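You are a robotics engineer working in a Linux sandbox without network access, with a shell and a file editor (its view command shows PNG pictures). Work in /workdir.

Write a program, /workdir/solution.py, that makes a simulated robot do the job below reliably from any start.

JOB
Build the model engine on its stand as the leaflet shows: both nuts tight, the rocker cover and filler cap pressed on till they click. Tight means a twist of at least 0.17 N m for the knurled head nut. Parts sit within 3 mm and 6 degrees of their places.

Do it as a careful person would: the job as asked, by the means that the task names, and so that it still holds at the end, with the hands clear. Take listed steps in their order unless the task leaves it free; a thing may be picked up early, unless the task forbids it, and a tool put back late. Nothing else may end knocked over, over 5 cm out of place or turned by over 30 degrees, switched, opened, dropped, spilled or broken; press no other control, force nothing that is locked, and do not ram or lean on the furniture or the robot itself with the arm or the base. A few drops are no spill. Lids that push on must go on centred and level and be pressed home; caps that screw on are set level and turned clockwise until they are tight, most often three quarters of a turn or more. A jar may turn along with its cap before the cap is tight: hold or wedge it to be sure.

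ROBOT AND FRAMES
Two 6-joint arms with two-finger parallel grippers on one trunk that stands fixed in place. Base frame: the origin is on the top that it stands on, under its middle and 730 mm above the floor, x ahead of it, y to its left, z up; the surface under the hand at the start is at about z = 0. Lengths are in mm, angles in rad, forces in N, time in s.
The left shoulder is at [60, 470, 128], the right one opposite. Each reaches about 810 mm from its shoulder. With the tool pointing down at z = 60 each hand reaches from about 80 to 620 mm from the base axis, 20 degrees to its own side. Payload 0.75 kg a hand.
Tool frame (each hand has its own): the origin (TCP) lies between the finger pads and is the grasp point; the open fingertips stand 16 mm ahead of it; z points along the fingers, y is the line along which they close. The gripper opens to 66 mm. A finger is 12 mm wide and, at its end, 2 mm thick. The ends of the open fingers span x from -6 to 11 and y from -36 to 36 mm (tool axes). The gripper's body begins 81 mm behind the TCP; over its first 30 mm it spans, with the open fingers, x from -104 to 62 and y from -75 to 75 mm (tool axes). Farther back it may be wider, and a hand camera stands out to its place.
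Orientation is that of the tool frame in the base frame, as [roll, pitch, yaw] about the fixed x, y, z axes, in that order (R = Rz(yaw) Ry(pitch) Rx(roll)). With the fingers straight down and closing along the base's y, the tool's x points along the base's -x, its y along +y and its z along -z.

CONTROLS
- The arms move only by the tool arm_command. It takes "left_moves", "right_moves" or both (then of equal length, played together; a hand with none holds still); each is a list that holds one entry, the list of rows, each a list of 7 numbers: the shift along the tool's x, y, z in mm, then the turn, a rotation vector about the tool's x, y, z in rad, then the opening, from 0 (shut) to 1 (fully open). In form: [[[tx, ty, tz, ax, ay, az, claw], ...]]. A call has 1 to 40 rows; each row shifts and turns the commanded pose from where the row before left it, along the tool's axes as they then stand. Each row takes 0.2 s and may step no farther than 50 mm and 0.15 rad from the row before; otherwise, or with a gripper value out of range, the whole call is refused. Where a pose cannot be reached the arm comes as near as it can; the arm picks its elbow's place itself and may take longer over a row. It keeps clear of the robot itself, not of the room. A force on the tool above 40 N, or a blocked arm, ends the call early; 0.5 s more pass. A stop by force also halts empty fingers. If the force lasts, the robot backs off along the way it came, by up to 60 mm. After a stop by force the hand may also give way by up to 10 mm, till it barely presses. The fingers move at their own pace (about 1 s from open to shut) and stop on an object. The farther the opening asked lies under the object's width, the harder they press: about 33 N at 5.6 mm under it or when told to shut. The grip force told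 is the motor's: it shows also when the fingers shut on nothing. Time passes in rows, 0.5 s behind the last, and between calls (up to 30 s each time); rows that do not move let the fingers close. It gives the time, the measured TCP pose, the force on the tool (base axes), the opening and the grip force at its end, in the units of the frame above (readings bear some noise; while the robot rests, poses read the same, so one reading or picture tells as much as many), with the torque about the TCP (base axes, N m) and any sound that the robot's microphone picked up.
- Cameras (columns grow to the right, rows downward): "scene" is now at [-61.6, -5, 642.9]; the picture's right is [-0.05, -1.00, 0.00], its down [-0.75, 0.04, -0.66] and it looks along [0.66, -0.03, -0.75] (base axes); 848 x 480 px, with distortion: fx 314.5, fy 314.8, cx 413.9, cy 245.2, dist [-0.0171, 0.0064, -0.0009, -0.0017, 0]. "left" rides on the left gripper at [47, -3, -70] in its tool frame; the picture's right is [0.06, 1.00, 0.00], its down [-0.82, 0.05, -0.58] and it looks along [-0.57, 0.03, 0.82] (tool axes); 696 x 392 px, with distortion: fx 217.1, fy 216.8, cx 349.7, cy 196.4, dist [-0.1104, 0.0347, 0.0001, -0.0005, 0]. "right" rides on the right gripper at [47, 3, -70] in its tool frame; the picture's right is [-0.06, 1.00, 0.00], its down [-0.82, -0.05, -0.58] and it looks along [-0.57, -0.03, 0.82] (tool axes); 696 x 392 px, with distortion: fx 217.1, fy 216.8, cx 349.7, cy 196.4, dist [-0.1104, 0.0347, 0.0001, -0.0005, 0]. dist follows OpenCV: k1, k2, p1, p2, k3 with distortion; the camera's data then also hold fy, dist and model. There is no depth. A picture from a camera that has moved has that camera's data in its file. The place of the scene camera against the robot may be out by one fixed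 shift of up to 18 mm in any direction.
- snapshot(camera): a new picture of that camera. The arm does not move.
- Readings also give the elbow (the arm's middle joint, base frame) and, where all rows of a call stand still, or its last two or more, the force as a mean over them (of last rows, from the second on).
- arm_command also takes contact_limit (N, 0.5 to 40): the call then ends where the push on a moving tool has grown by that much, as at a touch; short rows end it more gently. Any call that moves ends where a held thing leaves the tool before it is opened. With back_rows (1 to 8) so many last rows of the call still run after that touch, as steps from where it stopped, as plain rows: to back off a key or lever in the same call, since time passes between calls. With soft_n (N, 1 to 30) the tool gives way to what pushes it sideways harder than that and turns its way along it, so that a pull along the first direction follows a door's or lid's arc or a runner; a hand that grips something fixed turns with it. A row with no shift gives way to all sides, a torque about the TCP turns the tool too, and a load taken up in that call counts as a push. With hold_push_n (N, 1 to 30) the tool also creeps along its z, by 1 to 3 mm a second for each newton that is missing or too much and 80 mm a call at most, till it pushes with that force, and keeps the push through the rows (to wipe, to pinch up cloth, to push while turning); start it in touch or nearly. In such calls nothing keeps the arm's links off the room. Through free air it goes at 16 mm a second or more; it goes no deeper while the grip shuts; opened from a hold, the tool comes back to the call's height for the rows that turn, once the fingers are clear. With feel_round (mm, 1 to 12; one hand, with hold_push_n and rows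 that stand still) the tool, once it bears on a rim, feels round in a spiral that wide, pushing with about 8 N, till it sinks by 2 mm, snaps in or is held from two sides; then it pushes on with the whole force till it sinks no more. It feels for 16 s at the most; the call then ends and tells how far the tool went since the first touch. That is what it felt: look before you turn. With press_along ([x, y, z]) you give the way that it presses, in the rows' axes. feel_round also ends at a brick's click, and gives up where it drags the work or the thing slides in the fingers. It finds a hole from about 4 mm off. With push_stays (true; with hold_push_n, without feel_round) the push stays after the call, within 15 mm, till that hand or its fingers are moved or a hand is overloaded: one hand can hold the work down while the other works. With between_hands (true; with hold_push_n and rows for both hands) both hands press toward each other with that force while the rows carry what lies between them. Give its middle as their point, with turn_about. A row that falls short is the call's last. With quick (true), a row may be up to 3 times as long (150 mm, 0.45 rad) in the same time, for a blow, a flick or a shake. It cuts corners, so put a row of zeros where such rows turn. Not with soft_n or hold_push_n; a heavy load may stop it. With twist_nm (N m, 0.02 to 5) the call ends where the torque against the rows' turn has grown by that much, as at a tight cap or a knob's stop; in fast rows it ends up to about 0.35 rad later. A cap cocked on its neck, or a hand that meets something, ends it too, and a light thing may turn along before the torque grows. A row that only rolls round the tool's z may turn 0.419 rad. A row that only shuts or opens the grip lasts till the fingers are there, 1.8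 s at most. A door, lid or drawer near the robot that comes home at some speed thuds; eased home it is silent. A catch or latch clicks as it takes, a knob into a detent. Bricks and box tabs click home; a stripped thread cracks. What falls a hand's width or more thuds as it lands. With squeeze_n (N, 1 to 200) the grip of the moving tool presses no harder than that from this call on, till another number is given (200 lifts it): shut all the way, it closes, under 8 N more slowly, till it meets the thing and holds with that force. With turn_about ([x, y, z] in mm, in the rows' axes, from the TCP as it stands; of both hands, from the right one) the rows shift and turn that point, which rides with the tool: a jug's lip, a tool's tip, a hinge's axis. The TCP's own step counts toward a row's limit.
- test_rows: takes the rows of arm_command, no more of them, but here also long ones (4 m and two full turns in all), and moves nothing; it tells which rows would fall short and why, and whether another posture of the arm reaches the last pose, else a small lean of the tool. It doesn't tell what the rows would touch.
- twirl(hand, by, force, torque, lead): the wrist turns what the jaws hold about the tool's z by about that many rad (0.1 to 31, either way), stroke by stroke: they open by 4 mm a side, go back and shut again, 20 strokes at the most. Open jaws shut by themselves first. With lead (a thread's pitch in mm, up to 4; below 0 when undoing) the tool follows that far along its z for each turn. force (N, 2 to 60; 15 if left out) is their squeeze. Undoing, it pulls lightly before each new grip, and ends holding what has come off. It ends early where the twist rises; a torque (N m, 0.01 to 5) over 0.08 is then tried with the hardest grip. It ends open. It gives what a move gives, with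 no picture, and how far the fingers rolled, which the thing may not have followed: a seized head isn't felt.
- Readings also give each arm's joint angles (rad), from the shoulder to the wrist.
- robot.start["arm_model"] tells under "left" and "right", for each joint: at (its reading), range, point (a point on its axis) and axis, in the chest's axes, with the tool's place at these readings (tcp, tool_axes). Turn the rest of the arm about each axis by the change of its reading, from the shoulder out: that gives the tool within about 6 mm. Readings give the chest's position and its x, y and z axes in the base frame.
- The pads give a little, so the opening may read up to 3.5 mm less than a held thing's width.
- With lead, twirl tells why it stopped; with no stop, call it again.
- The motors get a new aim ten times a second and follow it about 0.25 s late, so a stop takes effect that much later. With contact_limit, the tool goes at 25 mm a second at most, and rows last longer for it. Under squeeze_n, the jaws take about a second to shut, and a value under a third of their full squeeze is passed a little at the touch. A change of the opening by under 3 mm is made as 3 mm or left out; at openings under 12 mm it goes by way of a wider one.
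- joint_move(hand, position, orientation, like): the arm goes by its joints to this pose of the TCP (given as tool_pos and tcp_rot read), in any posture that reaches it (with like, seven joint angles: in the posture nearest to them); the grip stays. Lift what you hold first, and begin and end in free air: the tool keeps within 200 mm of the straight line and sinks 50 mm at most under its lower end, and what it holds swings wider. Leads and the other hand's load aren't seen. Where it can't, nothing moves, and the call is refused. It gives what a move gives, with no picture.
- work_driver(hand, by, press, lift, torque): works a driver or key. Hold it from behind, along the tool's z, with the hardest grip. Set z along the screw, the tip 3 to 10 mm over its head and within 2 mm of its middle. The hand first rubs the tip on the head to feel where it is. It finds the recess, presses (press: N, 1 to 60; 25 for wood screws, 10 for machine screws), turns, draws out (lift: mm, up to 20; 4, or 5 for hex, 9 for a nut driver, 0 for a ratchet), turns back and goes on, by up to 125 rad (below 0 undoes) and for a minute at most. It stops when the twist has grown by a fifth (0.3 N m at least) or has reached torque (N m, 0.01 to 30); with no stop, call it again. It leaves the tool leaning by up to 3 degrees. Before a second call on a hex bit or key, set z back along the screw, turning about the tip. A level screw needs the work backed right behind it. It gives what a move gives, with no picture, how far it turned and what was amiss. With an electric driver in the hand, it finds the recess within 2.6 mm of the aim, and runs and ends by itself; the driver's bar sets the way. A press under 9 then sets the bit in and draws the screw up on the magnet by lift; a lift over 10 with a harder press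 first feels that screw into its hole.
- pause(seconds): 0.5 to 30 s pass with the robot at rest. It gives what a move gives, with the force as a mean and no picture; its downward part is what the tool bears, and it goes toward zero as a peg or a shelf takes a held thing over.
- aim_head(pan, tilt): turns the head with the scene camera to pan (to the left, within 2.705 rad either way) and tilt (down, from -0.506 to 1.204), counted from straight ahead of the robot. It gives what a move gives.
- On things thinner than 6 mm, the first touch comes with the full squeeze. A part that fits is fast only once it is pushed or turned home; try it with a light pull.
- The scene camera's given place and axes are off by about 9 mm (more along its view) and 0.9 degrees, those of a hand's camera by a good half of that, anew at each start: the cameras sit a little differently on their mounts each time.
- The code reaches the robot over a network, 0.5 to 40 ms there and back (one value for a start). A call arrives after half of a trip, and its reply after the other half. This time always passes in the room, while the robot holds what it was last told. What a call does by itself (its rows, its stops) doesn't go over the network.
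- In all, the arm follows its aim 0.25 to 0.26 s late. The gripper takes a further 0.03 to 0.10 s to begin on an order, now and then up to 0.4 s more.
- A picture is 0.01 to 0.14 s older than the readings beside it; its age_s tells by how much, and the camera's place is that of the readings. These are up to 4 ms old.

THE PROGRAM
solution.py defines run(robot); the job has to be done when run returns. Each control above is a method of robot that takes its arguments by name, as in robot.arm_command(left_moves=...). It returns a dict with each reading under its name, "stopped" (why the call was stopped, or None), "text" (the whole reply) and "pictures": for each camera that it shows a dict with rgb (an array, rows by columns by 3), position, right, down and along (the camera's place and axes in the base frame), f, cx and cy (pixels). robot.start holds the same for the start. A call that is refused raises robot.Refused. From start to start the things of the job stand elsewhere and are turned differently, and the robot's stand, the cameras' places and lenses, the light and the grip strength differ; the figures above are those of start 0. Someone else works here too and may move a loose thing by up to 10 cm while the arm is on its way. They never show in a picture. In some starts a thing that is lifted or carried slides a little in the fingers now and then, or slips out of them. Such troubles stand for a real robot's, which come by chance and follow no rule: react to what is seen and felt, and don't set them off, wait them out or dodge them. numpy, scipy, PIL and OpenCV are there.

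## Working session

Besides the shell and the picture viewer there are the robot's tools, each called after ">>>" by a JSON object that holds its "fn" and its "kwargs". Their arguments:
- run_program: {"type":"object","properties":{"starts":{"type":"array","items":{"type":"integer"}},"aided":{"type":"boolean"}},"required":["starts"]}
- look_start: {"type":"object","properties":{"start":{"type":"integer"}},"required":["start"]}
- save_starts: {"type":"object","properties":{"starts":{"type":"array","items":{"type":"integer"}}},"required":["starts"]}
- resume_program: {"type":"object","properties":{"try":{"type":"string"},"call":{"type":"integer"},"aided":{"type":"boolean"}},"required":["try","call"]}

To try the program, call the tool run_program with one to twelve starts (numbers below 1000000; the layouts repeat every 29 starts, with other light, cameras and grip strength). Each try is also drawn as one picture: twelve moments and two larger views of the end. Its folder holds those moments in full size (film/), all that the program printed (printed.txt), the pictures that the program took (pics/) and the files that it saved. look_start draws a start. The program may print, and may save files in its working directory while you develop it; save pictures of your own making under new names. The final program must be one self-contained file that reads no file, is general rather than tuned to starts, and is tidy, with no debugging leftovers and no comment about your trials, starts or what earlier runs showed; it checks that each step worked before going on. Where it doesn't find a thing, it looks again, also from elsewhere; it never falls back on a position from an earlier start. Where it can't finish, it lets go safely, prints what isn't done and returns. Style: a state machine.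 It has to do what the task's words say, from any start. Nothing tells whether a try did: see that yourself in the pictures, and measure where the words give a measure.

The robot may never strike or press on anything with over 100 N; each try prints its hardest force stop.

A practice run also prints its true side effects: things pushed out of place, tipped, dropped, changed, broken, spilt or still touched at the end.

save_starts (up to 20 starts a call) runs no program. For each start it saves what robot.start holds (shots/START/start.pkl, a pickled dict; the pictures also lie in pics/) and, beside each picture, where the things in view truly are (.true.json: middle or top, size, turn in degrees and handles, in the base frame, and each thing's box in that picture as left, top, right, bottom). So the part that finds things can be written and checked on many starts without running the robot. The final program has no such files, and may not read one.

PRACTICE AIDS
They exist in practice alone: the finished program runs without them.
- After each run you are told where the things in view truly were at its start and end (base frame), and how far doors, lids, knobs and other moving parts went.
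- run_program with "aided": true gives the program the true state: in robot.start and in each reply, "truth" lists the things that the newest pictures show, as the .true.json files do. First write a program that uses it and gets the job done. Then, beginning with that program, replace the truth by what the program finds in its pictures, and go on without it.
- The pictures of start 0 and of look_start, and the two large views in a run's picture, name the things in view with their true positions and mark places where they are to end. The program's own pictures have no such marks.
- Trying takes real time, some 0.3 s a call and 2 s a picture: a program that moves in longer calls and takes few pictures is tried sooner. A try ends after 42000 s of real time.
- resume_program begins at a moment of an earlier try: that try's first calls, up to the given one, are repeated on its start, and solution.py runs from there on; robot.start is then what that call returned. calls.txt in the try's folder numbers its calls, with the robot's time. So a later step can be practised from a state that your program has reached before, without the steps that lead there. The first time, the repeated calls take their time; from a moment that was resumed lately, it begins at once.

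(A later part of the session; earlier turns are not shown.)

```bash
cd /workdir && cat src/m_job.py src/h_world.py
```

```text
from l_handling import *
# ----------------------------------------------------------------------------
# The job, as a state machine: each state does one thing and names the next
# ----------------------------------------------------------------------------


class Job:
    MOST_SETBACKS, MOST_MOVES, MOST_PLACES, MOST_STROKES = 5, 10, 45, 16

    def __init__(self, robot):
        self.robot, self.world = robot, World(robot)
        self.scout = Scout(self.world)
        self.steps = [(kind, seat) for kind in KINDS for seat in kind.seats]
        self.handling, self.trouble = None, ''
        self.setbacks = self.moves = self.drags = self.strokes = 0

    def run(self, state):
        while state:
            try:
                state = state()
            except (Setback, Stopped, self.robot.Refused) as trouble:
                print('Setback:', trouble)
                self.trouble, self.setbacks = str(trouble), self.setbacks + 1
                if state == self.finish:
                    break
                state = self.recover if self.setbacks <= self.MOST_SETBACKS else self.finish
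            if state and any('crash' in arm.heard for arm in self.world.arms):
                state = self.give_up('something was heard to break')
        if self.steps:
            print(f'Given up ({self.trouble}). Not done:', ', '.join(kind.name for kind, _ in self.steps))
        else:
            print('The engine is built.')

    def give_up(self, trouble):
        self.trouble = trouble
        return self.finish

    def survey(self):
        for arm in self.world.arms:
            arm.take_aim(arm.linkage.angles(PARKED[arm.side]))
        for pan in (0.0, 0.25, -0.25):
            self.scout.survey(pan)
            if self.world.stand.found and self.world.named('radiator').found:
                break
        return self.calibrate if self.world.stand.found else self.give_up('the stand was not found')

    def calibrate(self):
        for arm in self.world.arms:
            if not arm.calibrated:
                park(self.world, arm)
                if self.scout.calibrate(arm) < 4:
                    raise Setback(f'the {arm.side} camera did not see the parts')
                arm.calibrated = True
        return self.search

    def search(self):
        if self.scout.missing_large():
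            park(self.world)
            self.scout.survey(0.15 * (self.setbacks % 3 - 1))
        if not self.world.stand.found:
            raise Setback('the stand was not found')
        self.scout.search(self.MOST_PLACES)
        if not self.loose_parts():
            raise Setback(f'no {self.steps[0][0].name} was found')
        return self.choose

    def loose_parts(self):
        return [part for part in self.world.present() if part.kind is self.steps[0][0] and not part.mounted]

    def choose(self):
        if not self.steps:
            return self.finish
        world, (kind, seat), self.handling = self.world, self.steps[0], None
        if not self.loose_parts() or not world.stand.found:
            return self.search
        self.moves += 1
        if self.moves > self.MOST_MOVES:
            return self.give_up(f'the {kind.name} could not be brought to its place')
        move = StandPlanner(world).next_move(0.8 + 0.1 * self.drags) if kind is KINDS[0] else Move()
        if not move.arm:
            place = world.named(kind.host).world @ pose(seat)
            for part in sorted(self.loose_parts(), key=lambda part: (round(tilt_of(part.world)), part.middle[0])):
                move = Planner(world, part, place).next_move()
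                if move.arm:
                    break
            else:
                for part in self.loose_parts():
                    part.found = False
                raise Setback(f'the {kind.name} is out of reach')
        self.handling, self.strokes = Handling(world, move, seat), 0
        return self.pick

    def pick(self):
        handling = self.handling
        if not handling.reach():
            return self.choose if handling.part.found else self.search
        handling.take()
        if handling.kind is STAND:
            return self.drag
        return self.insert if handling.move.mounts else self.set_down

    def drag(self):
        self.drags += 1
        self.handling.drag()
        return self.choose

    def set_down(self):
        self.handling.set_down()
        return self.choose if self.handling.part.found else self.search

    def insert(self):
        self.handling.carry()
        self.handling.insert()
        return self.fasten()

    def fasten(self):
        return {'piston': self.push, 'nut': self.screw}.get(self.handling.kind.name, self.check)

    def push(self):
        if not self.handling.push_piston():
            raise Setback('the piston stuck in its bore')
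        return self.check

    def screw(self):
        self.strokes += 1
        if self.strokes == 1:
            self.handling.face_nut()
        if self.strokes > self.MOST_STROKES:
            return self.give_up('the nut did not get tight')
        return self.tighten if self.handling.stroke(slowly=self.strokes > 5) or self.strokes > 9 else self.screw

    def tighten(self):
        return self.check if self.handling.tighten() else self.screw

    def check(self):
        """Sees that the part sits in its place; one that went home but does not show is sought on the table."""
        handling, part = self.handling, self.handling.part
        part.found = seen = handling.look_at_seat()
        if not seen:
            self.scout.search(5)
            if not part.mounted:
                raise Setback(f'the {part.name} fell off its seat')
        part.found = True
        if (seen and not handling.in_place()) or (part.kind.clicks and not handling.clicked):
            if part.name != 'nut':
                part.hand_to(GROUND)
                part.mounted = False
            raise Setback(f'the {part.name} is not home')
        if not seen:
            print(f'The {part.name} was felt to go home and is not on the table, but does not show on its seat.')
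        self.steps.pop(0)
        self.handling, self.setbacks, self.moves = None, 0, 0
        return self.choose

    def recover(self):
        """Frees the hands after a setback, and takes the job up again where it stands."""
        if not all(arm.calibrated for arm in self.world.arms):
            return self.calibrate if self.world.stand.found else self.survey
        handling = self.handling
        if handling is None:
            return self.search
        arm, part = handling.arm, handling.part
        arm.read(self.robot.pause(seconds=1.0))
        if part.held and part.kind is not STAND and not handling.slipped:
            handling.get_clear()
            if part.kind.ways == ROUND or (self.setbacks % 2 == 0 and not part.kind.has_holder):
                handling.turn_back()
            return self.insert if handling.move.mounts else self.set_down
        arm.jaws(max(arm.opening, handling.grasp.width + 8))
        if part.held:
            handling.write_off()
        if part.mounted:
            return self.fasten()
        handling.rise(30)
        return self.choose if part.found else self.search

    def finish(self):
        """Puts down what is still in a hand, and takes the hands clear."""
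        handling = self.handling
        if handling and handling.part.held and handling.kind is STAND:
            handling.release(GROUND, WIDEST)
        elif handling and handling.part.held:
            handling.turn_back()
            handling.set_down()
        if self.world.board.found:
            park(self.world)


def run(robot):
    job = Job(robot)
    job.run(job.survey)
from g_arm import *
# ----------------------------------------------------------------------------
# The world: where the parts are believed to be, kept up to date by looking
# ----------------------------------------------------------------------------


NUDGED, SHIFTED = spread((3, 3, 0.3), (0.2, 0.2, 2)), spread((30, 30, 0.5), (0.3, 0.3, 10))
ROLLED = spread((4, 4, 1), (1, 1, 4))


class Part(Frame):
    need = 0.4      # the share of its edges that has to agree with a picture
    as_laid = True  # whether it can be taken to stand the way it was laid out

    def __init__(self, belief, kind):
        super().__init__(belief)
        self.kind, self.name = kind, kind.name
        self.found = self.mounted = False
        self.oversize = Oversize(belief, 0.25 / np.ptp(kind.shape.rows[:, :3], axis=0).max())

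    def seen_from(self, camera):
        """The pose at which its shape should show, and its twist for a change of each state."""
        relative, slope = self.belief.between(camera, self)
        nearer = inverse(relative)[:3, 3] - self.kind.height / 2 * Z
        slope[:3, self.oversize.slots] += nearer[:, None]
        return relative @ pose(self.oversize.share * nearer), slope

    def seat_at(self, spot, sigma):
        self.put(self.parent, self.kind.most_like(spot, self.local), sigma)
        self.mounted = True

    @property
    def shape(self):
        return self.mounted and self.kind.sunk or self.kind.shape_at(self.world)

    @property
    def middle(self):
        return apply(self.world, self.kind.height / 2 * Z)

    @property
    def pivot(self):
        """The axes in which it has leeway: those of the fingertips that hold it, or level ones on the table."""
        if self.held:
            return inverse(self.local) @ pose(12 * Z)
        return pose(self.kind.height / 2 * Z, self.world[:3, :3].T) if self.parent is GROUND else np.eye(4)

    @property
    def held(self):
        return isinstance(self.parent, TrueTool)


class View:
    """A picture with the camera that took it."""

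    def __init__(self, world, camera, data):
        self.world, self.camera, self.picture = world, camera, Picture(data)
        self.fits = {}
        into = inverse(camera.world)
        for arm in world.arms:
            tool = into @ arm.tool.world
            pieces = [apply(tool, finger_points(arm.width, side)) for side in (-1, 1)]
            if arm.camera is not camera:
                pieces += [apply(tool, corners) for corners in PALM.pieces()]
                joints = apply(into, arm.linkage.chain(arm.motors)[1])
                pieces += [(joints[i:i + 2, None] + lattice(*[(-28, 28)] * 3)).reshape(-1, 3) for i in (1, 2)]
            for corners in pieces:
                self.picture.paint(self.picture.blocked, corners, 4)

    def others(self, part):
        into = inverse(self.camera.world)
        open_host = part.parent if part and part.kind.sunk else None
        return [(other.shape, into @ other.world, 1.0) for other in self.world.present()
                if other not in (part, open_host)]

    def match(self, part, leeway=None):
        """Fits a part where it is believed to be, with more leeway if it may have moved."""
        relative, slope = part.seen_from(self.camera)
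        loose = adjoint(part.pivot) * (0 if leeway is None else leeway)
        doubt = slope @ part.belief.cover @ slope.T + loose @ loose.T
        return best_fit(self.picture, part.shape, relative, doubt, self.others(part))

    def vouched_for(self, part):
        """Whether a large part that is mounted on it shows clearly where it should."""
        fits = (self.match(other) for other in self.world.present() if other.parent is part and other.kind.spans_studs)
        return any(fit.count > 50 and fit.share > 0.7 and fit.surprise < 3 for fit in fits)

    def shows(self, part):
        return part in self.fits and self.fits[part].good

    def track(self, part, leeway=None, need=0.0):
        """Takes in where a part shows, and tells whether it did."""
        fit, moved = self.match(part), False
        if leeway is not None and fit.count >= Fit.FEWEST and (fit.share < 0.7 or fit.surprise > 4):
            loose = self.match(part, leeway)
            better = loose.share > (0.93 if fit.surprise > 4.5 else 1.35 if part.held else 1.15) * fit.share
            telling = loose.count >= max(0.5 * fit.count, min(40, fit.outline.facing / 4))
            if better and telling and not self.vouched_for(part):
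                fit, moved = loose, True
        self.fits[part] = fit
        fit.good = bool(fit.share > max(need, part.need) + 0.1 * (fit.surprise > 4.5))
        if not fit.good:
            return False
        belief = self.world.belief
        if moved:
            part.loosen(leeway, part.pivot)
        if fit.surprise > 4.5:
            belief.cover[part.slots, part.slots] += np.outer(fit.shift, fit.shift) / 4
            self.camera.loosen(spread(0.05, 0.03))
            self.camera.parent.relax()
        belief.update(part.seen_from(self.camera)[1], fit.weight, fit.pull)
        return True


class World:
    def __init__(self, robot):
        self.robot, self.belief = robot, Belief()
        self.arms = [Arm(robot, side, self.belief) for side in ('left', 'right')]
        self.scene, self.whites = Frame(self.belief), {}
        self.board, self.leaflet, self.stand = (Part(self.belief, kind) for kind in (BOARD, LEAFLET, STAND))
        self.parts = [Part(self.belief, kind) for kind in KINDS for _ in kind.seats]
        for arm in self.arms:
            self.check_mount(arm, robot.start['pictures'][arm.side])

    def present(self):
        return [part for part in [self.stand] + self.parts if part.found or part.mounted]

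    def named(self, name):
        return next(part for part in [self.stand] + self.parts if part.name == name)

    def check_mount(self, arm, data):
        """Learns how a hand camera really sits from where its own fingers show."""
        relative, slope = self.belief.between(arm.camera, arm.tool)
        fit = best_fit(Picture(data), fingers_shape(arm.width), relative, slope @ self.belief.cover @ slope.T, ())
        if fit.share > 0.6:
            self.belief.update(slope, fit.weight, fit.pull)
        return fit.share > 0.6

    def view(self, arm=None):
        name = arm.side if arm else 'scene'
        data = self.robot.snapshot(camera=name)['pictures'][name]
        if arm:
            arm.stands_at(camera_pose(data) @ inverse(arm.mount))
        return View(self, arm.camera if arm else self.scene, data)

    def look(self, arm, *focus):
        """Takes a picture, and takes in the parts in focus, each with its leeway, and then the large ones nearby."""
        view = self.view(arm)
        for sought in focus:
            view.track(*sought)
        for part in self.present():
            near = arm is None or length(part.middle - view.camera.world[:3, 3]) < 300
            if near and part.kind.ways != ROUND and not part.held and part not in view.fits:
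                view.track(part, None, 0.5)
        return view

    def floor_at(self, place):
        return BOARD_TOP * (np.abs(apply(inverse(self.board.world), place)[..., :2]) < BOARD_HALF).all(-1)

    def edge_near(self, place):
        """The way out over the board's nearest edge, and how far beyond it a place lies."""
        local = apply(inverse(self.board.world), place)[:2]
        beyond = np.abs(local) - BOARD_HALF
        return self.board.world[:3, beyond.argmax()] * np.sign(local[beyond.argmax()]), beyond.max()
```

```bash
cd /workdir && cat src/c_kit.py
```

```text
from b_shape import *
# ----------------------------------------------------------------------------
# The kit. Each part's origin is the middle of its underside; the stand's lies
# under the middle of the engine, with x away from the radiator.
# ----------------------------------------------------------------------------

BOARD_TOP, RISERS, FEET = 9.0, 8.5, 4.0
BOARD_HALF = np.array([160.0, 380.0])
STUDS, STUD_TIP = (-56.0, 56.0), 10.5  # the place of each, and the length of its thinner end
BORES = {-37.5: 17.0, -12.5: 10.0, 12.5: 10.0, 37.5: 17.0}  # the place of each, and the height of its floor
PLATE = (-65, 65, -26, 26)
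BASE_TOP, DECK_TOP, BLOCK_TOP, GASKET_TOP, HEAD_TOP, STUD_TOP = 16.0, 44.0, 86.0, 87.5, 107.5, 121.0


def board_shape():
    s = Shape()
    s.rectangle(-160, 160, -380, 380, BOARD_TOP, (50, 110), NOT_GREEN)
    return s


def fixtures_shape():
    """What is fixed to the board: the radiator's holder, the gasket's risers and a peg."""
    s = Shape()
    s.box(52, 128, 314, 346, 0, 21)
    for y in (187, 237):
        s.box(12, 48, y - 4, y + 4, 0, BOARD_TOP + RISERS)
    s.drum(44, -329, 7, 0, 23)
    return s


def leaflet_shape():
    """The card that leans back from its foot behind the board."""
    s = Shape()
    top = np.array([161.0, 0.0, 256.0])
    corners = [216 * Y, -216 * Y, top - 216 * Y, top + 216 * Y]
    for i in range(4):
        s.line(corners[i], corners[(i + 1) % 4], 40, LIGHT)
    for step in range(24):
        s.box(top[0] * step / 24, top[0], -216, 216, 0, top[2] * (step + 1) / 24)
    return s


def robot_shape():
    """The feet of the arms and of the camera's mast, in the base frame."""
    s = Shape()
    for y in (-465, 470):
        s.drum(40, y, 122, 0, 25)
        s.drum(50, y, 75, 0, 170)
    s.drum(0, 0, 55, 0, 30)
    s.drum(-5, 0, 42, 0, 250)
    return s


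def stand_shape():
    s = Shape()
    base = (-111.8, 95.8, -57.7, 57.7)
    s.box(*base, FEET, BASE_TOP)
    s.rectangle(*base, BASE_TOP, (40, 22), RED, 'far', 1.5)
    s.rectangle(*base, FEET, (40, 22), DARK, 'foot', 1.5)
    s.box(-109, -85, -33, 33, BASE_TOP, 26.2)
    s.rectangle(-109, -85, -33, 33, 26.2, (8, 22), LIGHT)
    s.rectangle(-104.4, -89.6, -28.3, 28.3, 26.2, (6, 20), DARK)
    s.drum(-52, -42, 13.6, BASE_TOP, 26.4)
    s.circle(-52, -42, 26.4, 13.6, 28, LIGHT)
    s.circle(-52, -42, 26.4, 10.0, 24, DARK)
    s.box(-66, 66, -26, 26, 40, DECK_TOP)
    s.box(-58, 58, -21, 21, BASE_TOP, DECK_TOP)
    for side in (-1, 1):
        s.line((-60, 25.8 * side, DECK_TOP), (60, 25.8 * side, DECK_TOP), 16, ANY)
        for x in (-22, 40):
            s.rectangle(x - 5.7, x + 5.7, *sorted((31.6 * side, 18 * side)), 25.6, (4, 5), LIGHT)
    for x in STUDS:
        s.drum(x, 0, 2.8, DECK_TOP, STUD_TOP)
        s.rod(x, 0, DECK_TOP, 120, 2.75, 20, ANY)
    s.box(66, 78, -27, 27, 18, 72)
    s.box(78, 92, -21, 21, 24, 66)
    s.box(-72, -66, -16, 16, 24, 82)
    s.box(-82, -77, -23, 23, 42, 86)
    return s


def block_shape():
    s = Shape()
    s.box(*PLATE, 0, 42)
    s.rectangle(*PLATE, 42, (36, 16), RED)
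    s.rectangle(*PLATE, 0.2, (30, 14), RED, 'foot')
    s.uprights(*PLATE, 0, 42, 12, RED)
    for x in BORES:
        s.circle(x, 0, 42, 10.3, 24, DARK)
    for x in STUDS:
        s.circle(x, 0, 42, 3.5, 12, DARK)
        s.circle(x, 0, 0, 3.5, 16, DARK, 'under')
    for side in (-1, 1):
        s.patch(lattice((-50, -25, 0, 25, 50), (-19, 19), [21 + 21 * side]), side * Z, SCARLET)
        s.patch(lattice((-50, -25, 0, 25, 50), [26 * side], (8, 34)), side * Y, SCARLET)
    return s


def gasket_shape():
    s = Shape()
    s.box(*PLATE, -0.5, 1.5)
    s.rectangle(*PLATE, 1.5, (36, 16), RED, 'far')
    s.rectangle(*PLATE, 0.5, (36, 16), RED, 'foot')
    for x in BORES:
        s.circle(x, 0, 1.5, 10.25, 24, ANY)
    for x in STUDS:
        s.circle(x, 0, 1.5, 3.45, 12, ANY)
    s.patch(lattice((-50, -25, 0, 25, 50), (-19, 19), [1.5]), Z, COPPER)
    return s


def head_shape():
    s = Shape()
    s.box(*PLATE, 0, 20)
    s.rectangle(*PLATE, 20, (36, 16), LIGHT)
    s.uprights(*PLATE, 0, 20, 5, ANY)
    s.rectangle(*PLATE, 0, (20, 10), ANY, 'foot')
    for x in STUDS:
        s.circle(x, 0, 20, 3.55, 14, DARK)
        s.circle(x, 0, 0, 3.55, 14, DARK, 'under')
    rail = (-33.4, 33.4, -11.4, 11.4)
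    s.box(*rail, 19, 27)
    s.rectangle(*rail, 27, (24, 10), DARK, 'far')
    s.rectangle(*rail, 20, (24, 10), DARK, 'foot')
    s.drum(0, 44, 9.4, 8, 28)
    s.drum(0, 44, 5.3, 27, 38)
    s.rod(0, 44, 13, 28, 9.4, 8, YELLOW)
    s.rod(0, 44, 29, 38, 5.3, 4, YELLOW)
    s.circle(0, 44, 28, 9.4, 18, YELLOW, 'far')
    s.circle(0, 44, 38, 5.3, 16, ANY)
    s.circle(0, 44, 8, 8, 24, YELLOW, 'under')
    s.box(-24, 24, 26, 40, 8, 15)
    s.drum(28, -38.5, 7.7, 3, 15.5)
    s.drum(28, -38.5, 4, 14, 27)
    s.rod(28, -38.5, 3, 15.5, 7.7, 5, RED)
    s.circle(28, -38.5, 15.5, 7.7, 18, RED, 'far')
    s.circle(28, -38.5, 27, 4, 14, ANY)
    s.circle(28, -38.5, 3, 7.7, 18, RED, 'under')
    s.box(-31, 31, -43, -26, 4, 12)
    s.patch(lattice((-45, 0, 45), (-19, 19), [20]), Z, GREY)
    s.patch(lattice((-45, 0, 45), (-19, 19), [0]), -Z, GREY)
    s.patch((0, 44, 28) + 7 * ring(6), Z, BRASS)
    s.patch((0, 48, 13) + 3 * ring(6), -Z, BRASS)
    return s


def cover_shape():
    s = Shape()
    body = (-39, 39, -17, 17)
    s.box(*body, 0, 17)
    s.rectangle(*body, 17, (30, 14), RED, 'far', 1.5)
    s.rectangle(*body, 0, (30, 14), RED, 'foot', 1.5)
    s.uprights(*body, 1, 16, 5, RED, 1.5)
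    s.rectangle(-34, 34, -12, 12, 0, (20, 8), DARK, 'under')
    s.drum(0, 0, 4.3, 16, 23)
    s.circle(0, 0, 22.6, 4.3, 16, ANY, 'far')
    s.circle(0, 0, 17, 4.3, 16, ANY, 'band')
    s.rod(0, 0, 17, 22.6, 4.3, 3, ANY)
    for side in (-1, 1):
        s.patch(lattice((-36, -8, 8, 36), (-14, 14), [8.5 + 8.5 * side]), side * Z, SCARLET)
        s.patch(lattice((-30, 0, 30), [17 * side], [8]), side * Y, SCARLET)
    return s


def radiator_shape():
    s = Shape()
    tank, core = (-6.7, 6.7, -28, 28), (-6.1, 6.1, -27.1, 27.1)
    s.box(*tank, 73.5, 86.5)
    s.drum(0, 0, 4, 85, 90)
    s.rectangle(*tank, 86.5, (6, 22), YELLOW, 'far', 2)
    s.rectangle(*tank, 73.5, (6, 22), YELLOW, 'band', 2)
    s.uprights(*tank, 74.5, 85.5, 4, YELLOW, 2)
    s.box(*core, 0, 75)
    s.uprights(*core, 13, 73.5, 16, ANY)
    s.rectangle(*core, 12, (4, 16), BLUE, 'band')
    s.box(*tank, 1, 11)
    s.rectangle(*tank, 0, (4, 16), YELLOW, 'foot', 2)
    s.patch(lattice([0], (-22, -11, 11, 22), [86.5]), Z, BRASS)
    return s


def lying_radiator_shape():
    """Polished faces that stand upright mirror the table, so a fallen part shows other edges."""
    s = Shape()
    s.box(-6, 6, -27, 27, 0, 84)
    s.uprights(-6, 6, -27, 27, 14, 71, 16, DARK)
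    for half, low, high, radius in ((28, 0, 13.3, 0), (27.3, 71.8, 84.8, 2)):
        tank = (-7, 7, -half, half)
        s.rectangle(*tank, low, (6, 18), YELLOW, 'band' if low else 'foot')
        s.uprights(*tank, low, high, 6, YELLOW, radius)
    s.rectangle(-7, 7, -28, 28, 13.3, (6, 18), BLUE, 'band')
    s.rectangle(*tank, 84.8, (6, 18), YELLOW, 'far', 2)
    s.rod(0, 0, 86, 90, 2.3, 8, LIGHT)
    s.circle(0, 0, 89.7, 2.3, 16, LIGHT, 'far')
    for side in (X, -X, Y, -Y):
        s.patch(lattice([0], [0], (4, 8, 77, 81)) + side * (7, 27, 0), side, BRASS)
    return s


def piston_shape():
    s = Shape()
    s.drum(0, 0, 10, 0, 23.6)
    s.circle(0, 0, 23.4, 5.46, 24, DARK)
    s.circle(0, 0, 24, 9.9, 28, ANY, 'far', 1.0)
    s.circle(0, 0, 21.4, 9.9, 24, LIGHT, 'band')
    s.rod(0, 0, 1, 23, 9.7, 6, ANY)
    s.circle(0, 0, 0, 9.9, 16, ANY, 'foot', 1.0)
    s.circle(0, 0, 0, 9.1, 32, LIGHT, 'under')
    s.circle(0, 0, 15.8, 9.9, 16, DARK, 'band')
    s.patch(24 * Z + 2.5 * ring(8), Z, BROWN)
    s.sleeve((5, 12), 10, GREY)
    return s


def crown_shape():
    """All that shows of a piston in its bore."""
    s = Shape()
    s.drum(0, 0, 10, 0, 23.6)
    s.circle(0, 0, 23.4, 5.46, 24, DARK)
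    return s


def lying_piston_shape():
    s = Shape()
    s.drum(0, 0, 9, 0, 23.6)
    s.rod(0, 0, 0, 16, 9.6, 10, LIGHT)
    for z, count, ink in ((0.5, 32, LIGHT), (16.2, 20, DARK), (21.5, 20, LIGHT)):
        s.circle(0, 0, z, 9.5, count, ink, 'band')
    s.circle(0, 0, 23.5, 9.5, 32, DARK, 'end')
    s.circle(0, 0, 24.1, 5.46, 24, DARK)
    s.sleeve((5, 12), 10, GREY)
    s.ribs = np.arange(15.5, 21.5, 0.5)
    return s


def filter_shape():
    s = Shape()
    s.drum(0, 0, 9.8, 0, 31)
    s.drum(0, 0, 7, 29, 34)
    s.circle(0, 0, 33.7, 9.6, 28, BLUE, 'far', 3.5)
    s.rod(0, 0, 1, 18, 9.6, 8, BLUE)
    s.rod(0, 0, 24.3, 30, 9.6, 4, BLUE)
    s.circle(0, 0, 24.3, 9.7, 24, DARK, 'band')
    s.circle(0, 0, 18.1, 10, 24, LIGHT, 'band')
    s.circle(0, 0, 0.3, 9.6, 24, BLUE, 'foot', 1.0)
    s.patch(34 * Z + 3 * ring(4), Z, NAVY)
    s.sleeve((4, 13, 28), 9.7, NAVY)
    return s


def nut_shape():
    s = Shape()
    s.drum(0, 0, 11.4, 4, 14)
    s.drum(0, 0, 6.5, 0, 6)
    s.circle(0, 0, 14, 11.4, 32, YELLOW, 'far', 0.5)
    s.circle(0, 0, 14, 3.07, 16, DARK)
    s.rod(0, 0, 5, 13, 11.45, 4, YELLOW)
    s.circle(0, 0, 4.1, 11.4, 28, YELLOW, 'foot', 0.5)
    s.circle(0, 0, 0, 3.0, 16, DARK, 'under')
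    s.circle(0, 0, 0, 6.5, 16, ANY, 'band')
    s.patch(14 * Z + 8 * ring(6), Z, BRASS)
    s.patch(4 * Z + 9 * ring(6), -Z, BRASS)
    s.sleeve([9], 11.3, BRASS)
    return s


def cap_shape():
    s = Shape()
    s.drum(0, 0, 8.4, 0, 13.5)
    s.circle(0, 0, 14, 8.2, 28, YELLOW, 'far', 1.5)
    s.rod(0, 0, 2, 12, 8.3, 6, YELLOW)
    s.circle(0, 0, 1.2, 8.3, 28, YELLOW, 'foot', 0.5)
    s.circle(0, 0, 1.1, 4.55, 24, DARK, 'under')
    s.patch(14 * Z + np.vstack([0 * ring(4), 4 * ring(4)]), Z, BRASS)
    s.sleeve([7], 8.3, BRASS)
    return s


def stack_shape():
    s = Shape()
    s.drum(0, 0, 7.5, 0, 22)
    s.drum(0, 0, 9, 20, 45)
    s.drum(0, 0, 5.5, 43, 60)
    s.circle(0, 0, 60, 4.1, 18, DARK)
    s.circle(0, 0, 60, 5.55, 18, ANY, 'far')
    s.rod(0, 0, 50, 60, 5.55, 4, ANY)
    s.rod(0, 0, 21, 45, 8.9, 10, ANY)
    s.circle(0, 0, 45, 9, 24, ANY)
    s.rod(0, 0, 0, 16, 7.45, 6, ANY)
    s.circle(0, 0, 0, 7.45, 14, ANY, 'foot')
    s.sleeve((8, 28, 38, 55), 5.5, GREY)
    return s


def lying_stack_shape():
    s = Shape()
    s.drum(0, 0, 5, 0, 60)
    for low, high, r in ((0, 16, 6.7), (21, 45, 7.7), (50, 60, 4.8)):
        s.rod(0, 0, low, high, r, (high - low) // 2, LIGHT)
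    s.circle(0, 0, 0, 7, 20, LIGHT, 'band')
    s.circle(0, 0, 60, 5, 20, DARK, 'end')
    s.circle(0, 0, 60, 4.1, 18, DARK)
    s.sleeve((8, 28, 38, 55), 5.5, GREY)
    s.ribs = np.r_[16:21:0.5, 45:50:0.5]
    return s


def cleaner_shape():
    s = Shape()
    s.drum(0, 0, 20.2, 0, 15)
    s.drum(0, 0, 12, 13, 17)
    s.circle(0, 0, 14.7, 21, 48, ANY, 'far', 1.0)
    s.circle(0, 0, 13.4, 21, 48, LIGHT, 'band')
    s.circle(0, 0, 0, 20.2, 36, DARK, 'foot')
    s.rod(0, 0, 0, 12, 20.2, 4, DARK)
    s.patch(16 * Z + 15 * ring(10), Z, GREY)
    s.sleeve([6], 20, GREY)
    return s


TIP, WIDEST = 16.5, 66.0
FINGER_TIP = np.array([[8.5, 0.3, 17.1], [-1.5, 0.0, 16.2]])
FINGER_ROOT = np.array([[18.6, 25.5, -36.5], [-25.4, 6.7, -49.2]])
FINGER_WINDOW = np.array([[5.3, 4.9, -20.9], [9.5, 6.9, -43.0], [21.8, 7.2, -55.8], [2.8, 6.9, -55.9]])


def fingers_shape(width):
    """The outlines of both fingers in the tool frame, as their own camera sees them."""
    s = Shape()
    for a, b, count in ((FINGER_ROOT[0], FINGER_TIP[0], 24), (*FINGER_TIP, 6), (FINGER_TIP[1], FINGER_ROOT[1], 24),
                        (*FINGER_WINDOW[:2], 8), (*FINGER_WINDOW[2:], 8)):
        a, b = a + Y * width / 2, b + Y * width / 2
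        s.line(a, b, count, DARK)
        s.line(b * (1, -1, 1), a * (1, -1, 1), count, DARK)
    return s


def finger_points(width, side, back=0.0):
    """Points over one finger, which widens and thickens from its tip; back widens it away from the camera."""
    depth, across, through = lattice(np.r_[0:20:4, 20:64:7, 95], np.linspace(0, 1, 5), np.linspace(0, 1, 3)).T
    low, high = np.maximum(-1.5 - back - 0.365 * depth, -27), np.interp(depth, (0, 53, 66), (8.5, 18.6, 28))
    inner, outer = 0.1 * depth, np.interp(depth, (0, 54), (2, 26))
    return np.c_[low + (high - low) * across, side * (width / 2 + inner + (outer - inner) * through), TIP - depth]


def palm_shape():
    """The gripper behind its fingers: rail, camera, bracket and wrist."""
    s = Shape()
    s.box(-38, 30, -77, 77, -102, -78)
    s.box(30, 62, -13, 13, -90, -66)
    s.box(-106, -38, -24, 24, -138, -95)
    s.box(-36, 36, -36, 36, -225, -102)
    return s


@cache
def hand_points(width):
    return np.vstack([finger_points(width, -1, 3), finger_points(width, 1, 3), palm_shape().filling(14)])


@dataclass(eq=False)
class Kind:
    """What there is to know of one sort of part."""
    name: str
    shape: Shape
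    height: float
    ways: int               # in how many turns about z it looks the same
    width: float = 0        # between the fingers
    pinch: float = 0        # the height at which they take it
    lowest: float = 0       # how far down its side their tips may reach
    host: str = ''          # what it goes onto
    seats: tuple = ()       # its places there
    depth: float = 0        # how far it slides in
    rest: float = 0         # how far over its seat it is let go
    force: float = 0        # how hard it may be pushed to make it start
    clicks: bool = False
    squeeze: float = 200
    along: float = 0        # how far from its middle the fingers take it
    holds: tuple = ()       # where they can take it to turn it over, and how wide it is there
    lying: Shape = None
    sunk: Shape = None

    @cached_property
    def size(self):
        return length(self.shape.corners[:, :2]).max()

    @cached_property
    def extent(self):
        return np.ptp(self.shape.corners, axis=0).max()

    @property
    def spans_studs(self):
        return self.size > STUDS[1]

    @property
    def thin(self):
        """So little stands out to hold that the fingertips have to bear on the board."""
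        return self.height < 8

    @property
    def has_holder(self):
        return self.name in ('gasket', 'radiator')

    def shape_at(self, world):
        return self.lying if self.lying and abs(world[2, 2]) < 0.7 else self.shape

    @cached_property
    def alike(self):
        return [spin(2 * np.pi * i / self.ways) for i in range(self.ways)]

    def most_like(self, world, model):
        """Of the poses that look the same as a given one, the nearest to a model."""
        if self.ways == ROUND:
            return pose(world[:3, 3], rot(swing(model[:3, 2], world[:3, 2])) @ model[:3, :3])
        return max((world @ turn for turn in self.alike), key=lambda m: m[:3, 0] @ model[:3, 0])


def on_studs(height, xs=(0,)):
    return dict(host='stand', seats=tuple((x, 0, height) for x in xs), depth=STUD_TOP - height)


def crosswise(axis, widths, *places):
    """Holds from all four sides of a part's long axis."""
    return tuple((pose(place, rot(i * 90 * DEG * axis)), widths[i % 2]) for place in places for i in range(4))


ROUND = 24
KINDS = [  # in the order of the leaflet
    Kind('radiator', radiator_shape(), 90, 2, 56, 79, 74, 'stand', ((-97, 0, BASE_TOP),), 10.3, force=10,
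         holds=crosswise(Z, (56, 14), (0, 0, 79)), lying=lying_radiator_shape()),
    Kind('oil filter', filter_shape(), 34, ROUND, 20, 25, 20, 'stand', ((-52, -42, BASE_TOP),), 10.6, force=20),
    Kind('block', block_shape(), 42, 2, 52, 31, 21, **on_studs(DECK_TOP), holds=crosswise(X, (52, 42), (0, 0, 21))),
    Kind('piston', piston_shape(), 24, ROUND, 20, 16, 11, 'block', tuple((x, 0, 17) for x in BORES), 25, rest=15,
         force=20, lying=lying_piston_shape(), sunk=crown_shape()),
    Kind('gasket', gasket_shape(), 1.5, 2, 52, 0.7, -RISERS, **on_studs(BLOCK_TOP), rest=12, squeeze=12),
    Kind('head', head_shape(), 27, 1, 52, 11, 2, **on_studs(GASKET_TOP), squeeze=22, along=-43,
         holds=crosswise(X, (52, 20), (-43, 0, 10), (48, 0, 10))),
    Kind('nut', nut_shape(), 14, ROUND, 23, 9, 3, **on_studs(HEAD_TOP, STUDS), rest=6.3),
    Kind('rocker cover', cover_shape(), 17, 2, 34, 9, 3, 'head', ((0, 0, 20),), 7, force=20, clicks=True,
         holds=crosswise(X, (34, 17), (20, 0, 8.5))),
    Kind('filler cap', cap_shape(), 14, ROUND, 17, 7, 3, 'rocker cover', ((0, 0, 17),), 6, force=20, clicks=True),
    Kind('exhaust stack', stack_shape(), 60, ROUND, 18, 33, 25, 'head', ((28, -38.5, 15.5),), 11.5,
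         force=20, lying=lying_stack_shape()),
    Kind('air cleaner', cleaner_shape(), 18, ROUND, 41, 8, 3, 'head', ((0, 44, 28),), 10, force=20),
]
STAND = Kind('stand', stand_shape(), 60, 1, 52, 42, 36)
BOARD = Kind('board', board_shape(), BOARD_TOP, 2)
LEAFLET = Kind('leaflet', leaflet_shape(), 256, 1)
PALM, FIXTURES, ROBOT = palm_shape(), fixtures_shape(), robot_shape()
```

```bash
cd /workdir && cat src/k_scout.py; cat dev/x_turn.py; cat dev/t_turn.py; cat dev/sub.py; cat dev/stub.sh
```

```text
from j_plan import *
# ----------------------------------------------------------------------------
# Looking about: the survey, the arms' calibration, and the search for parts
# ----------------------------------------------------------------------------


@dataclass(eq=False)
class Lead:
    """Something unexplained, and from where it was seen."""
    strength: float
    place: np.ndarray
    eye: np.ndarray

    def as_top_of(self, kind):
        """Where a tall part's middle is, if its top was all that showed."""
        ray = self.eye - self.place
        return self.place + ray / ray[2] * (BOARD_TOP + kind.height - self.place[2]) - kind.height / 2 * Z


class Scout:
    def __init__(self, world):
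        self.world, self.leads, self.blanks, self.doubtful = world, [], [], {}
        self.unseen = np.ones(CELLS.shape[:2], np.float32)

    def missing(self):
        parts = [part for part in [self.world.stand] + self.world.parts if not part.found]
        return list(dict.fromkeys(part.kind for part in parts))

    def missing_large(self):
        """Those that the scene camera can make out."""
        return [kind for kind in self.missing() if kind.ways != ROUND and self.world.named(kind.name).as_laid]

    def sought(self):
        return list(dict.fromkeys(self.missing() + [part.kind for part in self.doubtful]))

    def vacancy(self, sighting):
        """The part that a sighting may be: a missing one, or else one that was seen far less clearly."""
        parts = [part for part in [self.world.stand] + self.world.parts if not part.found]
        parts += [part for part in sorted(self.doubtful, key=self.doubtful.get)
                  if self.doubtful[part] < sighting.merit - 0.1]
        return next((part for part in parts if part.kind is sighting.kind), None)

    def adopt(self, view, sighting):
        world, part, sigma = self.world, self.vacancy(sighting), sighting.sigma
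        self.doubtful.pop(part, None)
        overlooked = length(sighting.middle - part.middle) < 5 and sighting.world[:3, 2] @ part.world[:3, 2] > 0.85
        part.need = max(part.need - 0.07, 0.26) if overlooked else Part.need
        part.as_laid &= part is world.stand or not overlooked
        if np.ptp(world.floor_at(apply(sighting.world, 1.2 * part.kind.shape.corners))):
            sigma = np.hypot(sigma, spread(3 if part.kind.ways == ROUND else 1.5, (1.2, 1.2, 0)))
        if enter(view, part, sighting.world, sigma):
            if sighting.merit < 0.5:
                self.doubtful[part] = sighting.merit
            into = inverse(part.world)
            self.leads = [lead for lead in self.leads if not part.kind.shape.hides(
                apply(into, [lead.place + 15 * unit(lead.place - lead.eye)]), apply(into, lead.eye), 6)[0]]
        return part

    def survey(self, pan):
        """Finds the board, the leaflet and the large parts with the scene camera."""
        world = self.world
        world.robot.aim_head(pan=pan, tilt=1.0)
        data = world.robot.snapshot(camera='scene')['pictures']['scene']
        world.scene.put(GROUND, camera_pose(data), spread((11, 10, 13), 0.85))
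        view = View(world, world.scene, data)
        if not (view.track(world.board) if world.board.found else find_board(view)):
            return
        find_leaflet(view)
        for part in world.present():
            if part.kind.ways != ROUND:
                view.track(part)
        self.find_large(view)

    def find_large(self, view):
        for kind in sorted(self.missing_large(), key=lambda kind: -kind.size):
            finder, sightings = Finder(view), []
            for _, place in finder.spots(np.clip(0.7 * kind.size, 28, 50))[:14]:
                sightings += finder.sight([kind], place)
                if any(sighting.merit > 0.75 for sighting in sightings):
                    break
            best = max(sightings, key=lambda sighting: sighting.merit, default=None)
            if best and best.merit > 0.42:
                self.adopt(view, best)

    def calibrate(self, arm):
        """Learns an arm's errors by looking at known parts in several postures; tells in how many it saw them."""
        world, shoulder, seen = self.world, arm.linkage.shoulder, 0
        near = min((part for part in world.present() if part.name in ('stand', 'block', 'head')),
                   key=lambda part: length(part.middle - shoulder))
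        for part, turn, lean, height in ((near, -70, 0, 150), (near, 60, 0, 135), (world.stand, 100, 25, 190),
                                         (world.stand, 0, 20, 190), (world.stand, -100, 25, 190)):
            out = unit((part.middle - shoulder) * (1, 1, 0))
            axes = rot(bearing(out) * Z) @ rot(-lean * DEG * Y) @ rot(turn * DEG * Z) @ DOWN
            place = part.middle * (1, 1, 0) + height * (Z - 0.7 * np.tan(lean * DEG) * out)
            fly(world, arm, lifted(arm, pose(place, axes)))
            seen += any(fit.good for fit in world.look(arm, (part, SHIFTED)).fits.values())
            if not turn:
                world.check_mount(arm, world.robot.snapshot(camera=arm.side)['pictures'][arm.side])
        return seen

    def note(self, finder):
        """Keeps what a picture leaves unexplained, and what it shows to be bare."""
        self.unseen *= 1 - finder.bare() * (0.6 if finder.view.camera is self.world.scene else 0.9)
        for strength, place in finder.spots(20):
            if all(length(place - old) > 18 for old in self.blanks + [lead.place for lead in self.leads]):
                self.leads.append(Lead(strength, place, finder.eye[:3, 3]))

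    def notice_absent(self, view):
        """Takes a loose part as missing where a picture should show it well and does not."""
        absent = [part for part, fit in view.fits.items() if part in self.world.present() and not part.mounted
                  and fit.count > 100 and fit.share < 0.2]
        for part in absent:
            part.found = False
        return bool(absent)

    def overview(self):
        park(self.world)
        view = self.world.look(None, (self.world.board, None))
        self.notice_absent(view)
        self.find_large(view)
        self.note(Finder(view))

    def search(self, most):
        """Inspects so many places at most, till no part is missing, and all clear leads while one is in doubt."""
        self.leads, self.blanks, self.doubtful, overviews = [], [], {}, 0
        self.unseen[:] = 1
        for _ in range(most + 1 + most // 5):
            if not self.missing() and not (self.doubtful and self.clear_leads()):
                break
            if len(self.blanks) >= 5 * overviews:
                self.overview()
                overviews += 1
            else:
                self.inspect(self.next_lead())

    def clear_leads(self):
        return [lead for lead in self.leads if lead.strength > 0.2]

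    def next_lead(self):
        """The clear lead nearest to where a part was lost; failing that, the place that has been seen least."""
        world = self.world
        lost = next((part.middle for part in world.parts if not part.found and part.local[:3, 3].any()), 3000 * Y)
        if clear := self.clear_leads():
            return min(clear, key=lambda lead: length((lead.place - lost)[:2]) - 300 * min(lead.strength, 0.35))
        cells = apply(world.board.world, CELLS)
        beyond = np.maximum((np.abs(CELLS[..., :2]) - BOARD_HALF).max(2), 0)
        chance = self.unseen * (Relief(world).clearance(cells) > 8) * np.exp(-(beyond / 70) ** 2)
        chance *= 1 + 4 * np.exp(-(length((cells - lost)[..., :2]) / 100) ** 2)
        chance = cv2.GaussianBlur(chance, (0, 0), 12 / CELL)
        faint = max(self.leads, key=lambda lead: lead.strength, default=None)
        if faint and faint.strength > 0.25 * chance.max():
            return faint
        place = cells[np.unravel_index(chance.argmax(), chance.shape)]
        return Lead(0, place, place + Z)

    def inspect(self, lead):
        """Looks at a place, from several sides where in doubt, and adopts the missing part that is there."""
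        world, place, finders, guesses, best = self.world, lead.place, [], [], None
        self.leads = [other for other in self.leads if length(other.place - place) > 10]
        self.unseen[length(apply(world.board.world, CELLS) - place) < 20] *= 0.3
        crowded = any(length(other.place - place) < 90 for other in self.clear_leads())
        tallest = max(kind.extent for kind in self.sought())
        for least, margin in ((0.55, 0.12), (0.36, 0.06), (0.31, 0)):
            lowest = 55 if best and best.kind.extent < 45 and not crowded else max(85, tallest + 25)
            view = visit(world, place, (world.board, None), lowest=lowest, unlike=[old.eye[:3, 3] for old in finders])
            if not view:
                break
            if self.notice_absent(view):
                self.leads.append(lead)
                return self.overview()
            finder = Finder(view)
            finders.append(finder)
            spots = [spot for _, spot in finder.spots(20) if length(spot - place) < 35]
            spot = next((spot for spot in spots if length(spot - place) < 25), spots[0] if spots else place)
            guesses += distinct(finder.sight_near(self.sought(), spot))[:5]
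            for kind in self.sought():
                if kind.height > 40 and all(guess.merit < 0.45 for guess in guesses):
                    guesses += [guess for guess in finder.sight([kind], lead.as_top_of(kind)) if guess.merit > 0.36]
            guesses = ranked([agreed(finders, guess) for guess in guesses]) if finders[1:] else best_first(guesses)
            if not guesses or (guesses[0].merit < 0.3 and not spots):
                break
            best = guesses[0]
            rivals = [guess.merit for guess in guesses
                      if length(guess.middle - best.middle) < 15 and not guess.rests_like(best)]
            print('   sight', [(g.kind.name, round(tilt_of(g.world) / DEG), round(float(g.merit), 2)) for g in guesses[:4]])  # DEBUG
            if best.merit >= max(least, max(rivals, default=0) + margin) and (best.sigma is LEVEL or finders[1:]):
                if self.vacancy(best) and self.adopt(view, best).found:
                    return self.note(Finder(view))
            if best.merit > 0.36:
                place = np.r_[best.middle[:2], place[2]]
        self.blanks.append(lead.place)
        for finder in finders[:1]:
            self.note(finder)


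def agreed(finders, guess):
    """A sighting as several pictures rate it together."""
    verdicts = [finder.judge(guess, 3) for finder in finders]
    return replace(verdicts[-1], merit=np.mean([verdict.merit for verdict in verdicts]),
                   span=sum(verdict.span for verdict in verdicts))
# short job; each large part is let go once in flight
from x_job import *
import x_job
from x_fall import drop,true_of
DONE=set();WHAT=['radiator','block','head','rocker cover'];DROP=WHAT;SEED=[0]
_carry=Handling.carry
def carry(h):
    n=h.kind.name
    if n in DROP and not getattr(h.part,'dropped',0):
        h.part.dropped=1;rng=np.random.default_rng(int(os.getcwd().split('start')[-1].split('_')[0])*7+WHAT.index(n)+SEED[0])
        u=drop(h,rng,n!='radiator');h.world.view(None);t=true_of(n);print('DROPPED',n,t and t['tilt'],file=sys.__stdout__);print('DROPPED',round(u,2),truth(h.part))
        h.rise(25);h.arm.jaws(0);raise Stopped('injected drop')
    return _carry(h)
Handling.carry=carry
_leave=Handling.leave_on_seat
def leave(h):
    g=h.world.named('gasket');g.seat_at=lambda *a:None;_leave(h);del g.seat_at
Handling.leave_on_seat=leave
def body(robot,obj):
    K={k.name:k for k in KINDS};job,name=obj or (Job(robot),'survey');left=[k.name for k,_ in job.steps] if obj else WHAT
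    if obj: relink(job)
    job.steps=[(K[n],K[n].seats[0]) for n in left];job.MOST_PLACES=18
    STOP[0]=lambda job,name:job.setbacks>=4 or job.moves>=8
    job.run(getattr(job,name))
    if job.steps and job.steps[0][0].name=='radiator' and not job.world.named('radiator').held:
        print('RADIATOR FAILED',job.trouble,file=sys.__stdout__);job.steps.pop(0);job.world.named('radiator').found=True;job.setbacks=job.moves=0;job.run(job.choose)
    print('LEFT',[k.name for k,_ in job.steps],job.trouble,file=sys.__stdout__)
# plan the recovery of each dropped part offline
import os;os.environ['OMP_NUM_THREADS']=os.environ['OPENBLAS_NUM_THREADS']='1'
from t_plan import *
from fell import cases,x_job
from multiprocessing import Pool
def up(W): i=np.abs(W[2,:3]).argmax();return '+-'[int(W[2,i]<0)]+'xyz'[i]+f'{np.arccos(min(1,abs(W[2,i])))/DEG:.0f}'
def chain(w,p):
    seat=w.stand.world@pose(HEAD_TOP*Z if p.name=='rocker cover' else p.kind.seats[0]);d=[]
    for i in range(6):
        t0=time.time();m=Planner(w,p,seat).next_move()
        if not m.arm: d.append(up(p.world)+' NO');break
        d.append(f'{up(p.world)} {m.arm.side[0]}{m.cost:.1f}/w{m.grasp.width}/'+','.join(str(round(180-tilt_of(e@m.grasp.tool)/DEG)) for e in (m.start,m.goal))+f' {time.time()-t0:.0f}s')
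        if m.mounts: break
        p.local=m.goal
    return ' > '.join(d)
def one(case):
    R,name,ns,t=case;job=load(R.split('/')[-1],ns[-1]);w=job.world;p=w.named(name)
    order=['block','radiator','rocker cover','head']
    p.found,W=pickle.load(open(f'/tmp/fell_{R[-3:]}_{name[:4]}.pkl','rb'));p.put(GROUND,W,spread(1,1))
    return f'{R[-3:]} {name[:5]} '+chain(w,p)
if __name__=='__main__':
    C=[c for c in cases() if (c[1][:4] in sys.argv or c[1][:4]+c[0][-3:] in sys.argv)]
    with Pool(2) as P:
        for txt in P.imap(one,C): print(txt,flush=True)
import re
def path(p): return '/workdir/src/'+p+'.py' if '/' not in p else p
def sub(p,a,b,n=1):
    p=path(p);s=open(p).read();assert a in s,(p,a);open(p,'w').write(s.replace(a,b) if n==0 else s.replace(a,b,n))
def redef(p,name,new,nth=0):
    """replace a def/class (by name) with new text ('' deletes)"""
    p=path(p);L=open(p).read().split('\n');i=[i for i,l in enumerate(L) if re.match(rf'\s*(def|class) {name}\b',l)][nth];ind=len(L[i])-len(L[i].lstrip());j=i+1
    while j<len(L) and (not L[j].strip() or len(L[j])-len(L[j].lstrip())>ind): j+=1
    if new:
        while not L[j-1].strip(): j-=1
    L[i:j]=new.strip('\n').split('\n') if new else [];open(p,'w').write('\n'.join(L).rstrip('\n')+'\n')
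#!/bin/bash
# stub.sh [RUN CALL] ; env STOP='expr using job,name'
{ echo "import sys; sys.path[:0]=['/workdir/dev']"; echo "import harness,x_job"
[ -n "$STOP" ] && echo "x_job.STOP[0]=lambda job,name: $STOP"
if [ -n "$1" ]; then echo "def run(robot): harness.main(robot,x_job.body,resume=('$1',$2))"; else echo "def run(robot): harness.main(robot,x_job.body)"; fi; } > /workdir/solution.py
```

```bash
cd /workdir && ls runs | tail -8; grep -n "head" runs/067_start461/printed.txt | head -60; cat dev/x_job.py
```

```text
066_start463
066_start464
066_start465
066_start468
067_start461
067_start463
067_start465
067_start468
4:DROPPED head 17
from harness import *
from m_job import *
import harness,m_job
from mech import tname,tpose
def truth(p):
    r=REC[0];c=p.middle;ts=[t for t in r.truth if tname(t['name'])==p.name]
    me=f"me {apply(p.world,(-8*(p.name=='stand'),3.5*(p.name=='head'),p.kind.height/2))} z{p.world[2,3]:.1f} y{bearing(p.world[:3,0])/DEG:.1f} T{tilt_of(p.world)/DEG:.1f}"
    if not ts: return me
    t=min(ts,key=lambda t:length(t['centre']-c));return me+f" | true {t['centre']} {t['foot_top_z']} y{t['yaw']} T{t['tilt']}"
_look=World.look
def look(s,arm,*focus):
    v=_look(s,arm,*focus);print(f'  [{REC[0].n}] look {arm.side[0] if arm else "s"}',fits(v));return v
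World.look=look
_adopt=Scout.adopt
def adopt(s,v,b):
    p=_adopt(s,v,b);print(f'  ADOPT {p.name} {b.merit:.2f}',p.found,truth(p));return p
Scout.adopt=adopt
_insp=Scout.inspect
def inspect(s,place): print('  inspect',place.place);return _insp(s,place)
Scout.inspect=inspect
STOP=[None]
def wrapped(name):
    f=getattr(Job,name)
    def g(s):
        r=REC[0];h=s.handling
        if r.calls and r.calls[-1][1] in('snapshot','arm_command','pause','test_rows'): checkpoint((s,name))
        print(f'== [{r.n}] t={r.clock:.0f} real={time.time()-r.t0:.0f} {name.upper()}',s.steps[0][0].name if s.steps else '',truth(h.part) if h else '')
        if name=='pick': m=h.move;print(f'   move {h.part.name} {m.arm.side} cost {m.cost:.1f} mounts {m.mounts} lean {[round(180-tilt_of(e@m.grasp.tool)/DEG) for e in (m.start,m.goal)]} goal {m.goal[:3,3]} T{tilt_of(m.goal)/DEG:.0f}')
        if STOP[0] and STOP[0](s,name): print('STOPPED BY TEST');return None
        return f(s)
    g.__name__=name;setattr(Job,name,g)
for n in 'survey calibrate search choose pick drag set_down insert push screw tighten check recover finish review'.split():
    if hasattr(Job,n): wrapped(n)
def relink(job):
    K={k.name:k for k in KINDS+[STAND,BOARD,LEAFLET]};w=job.world
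    for p in w.parts+[w.stand,w.board,w.leaflet]: p.kind=K[p.name]
    for m in w.belief.members:
        if isinstance(getattr(m,'parent',None),Ground): m.parent=GROUND
    al=[(k,s) for k in KINDS for s in k.seats];job.steps=al[len(al)-len(job.steps):]
    if job.handling: job.handling.kind=job.handling.part.kind
    fresh=Job.__new__(Job)
    for k,v in getattr(Job,'DEV_DEFAULTS',{}).items(): job.__dict__.setdefault(k,v)
def body(robot,obj):
    job,name=obj or (Job(robot),'survey')
    if obj: relink(job)
    job.run(getattr(job,name))
    print('LEFT',[k.name for k,_ in job.steps],job.trouble,file=sys.__stdout__)
```

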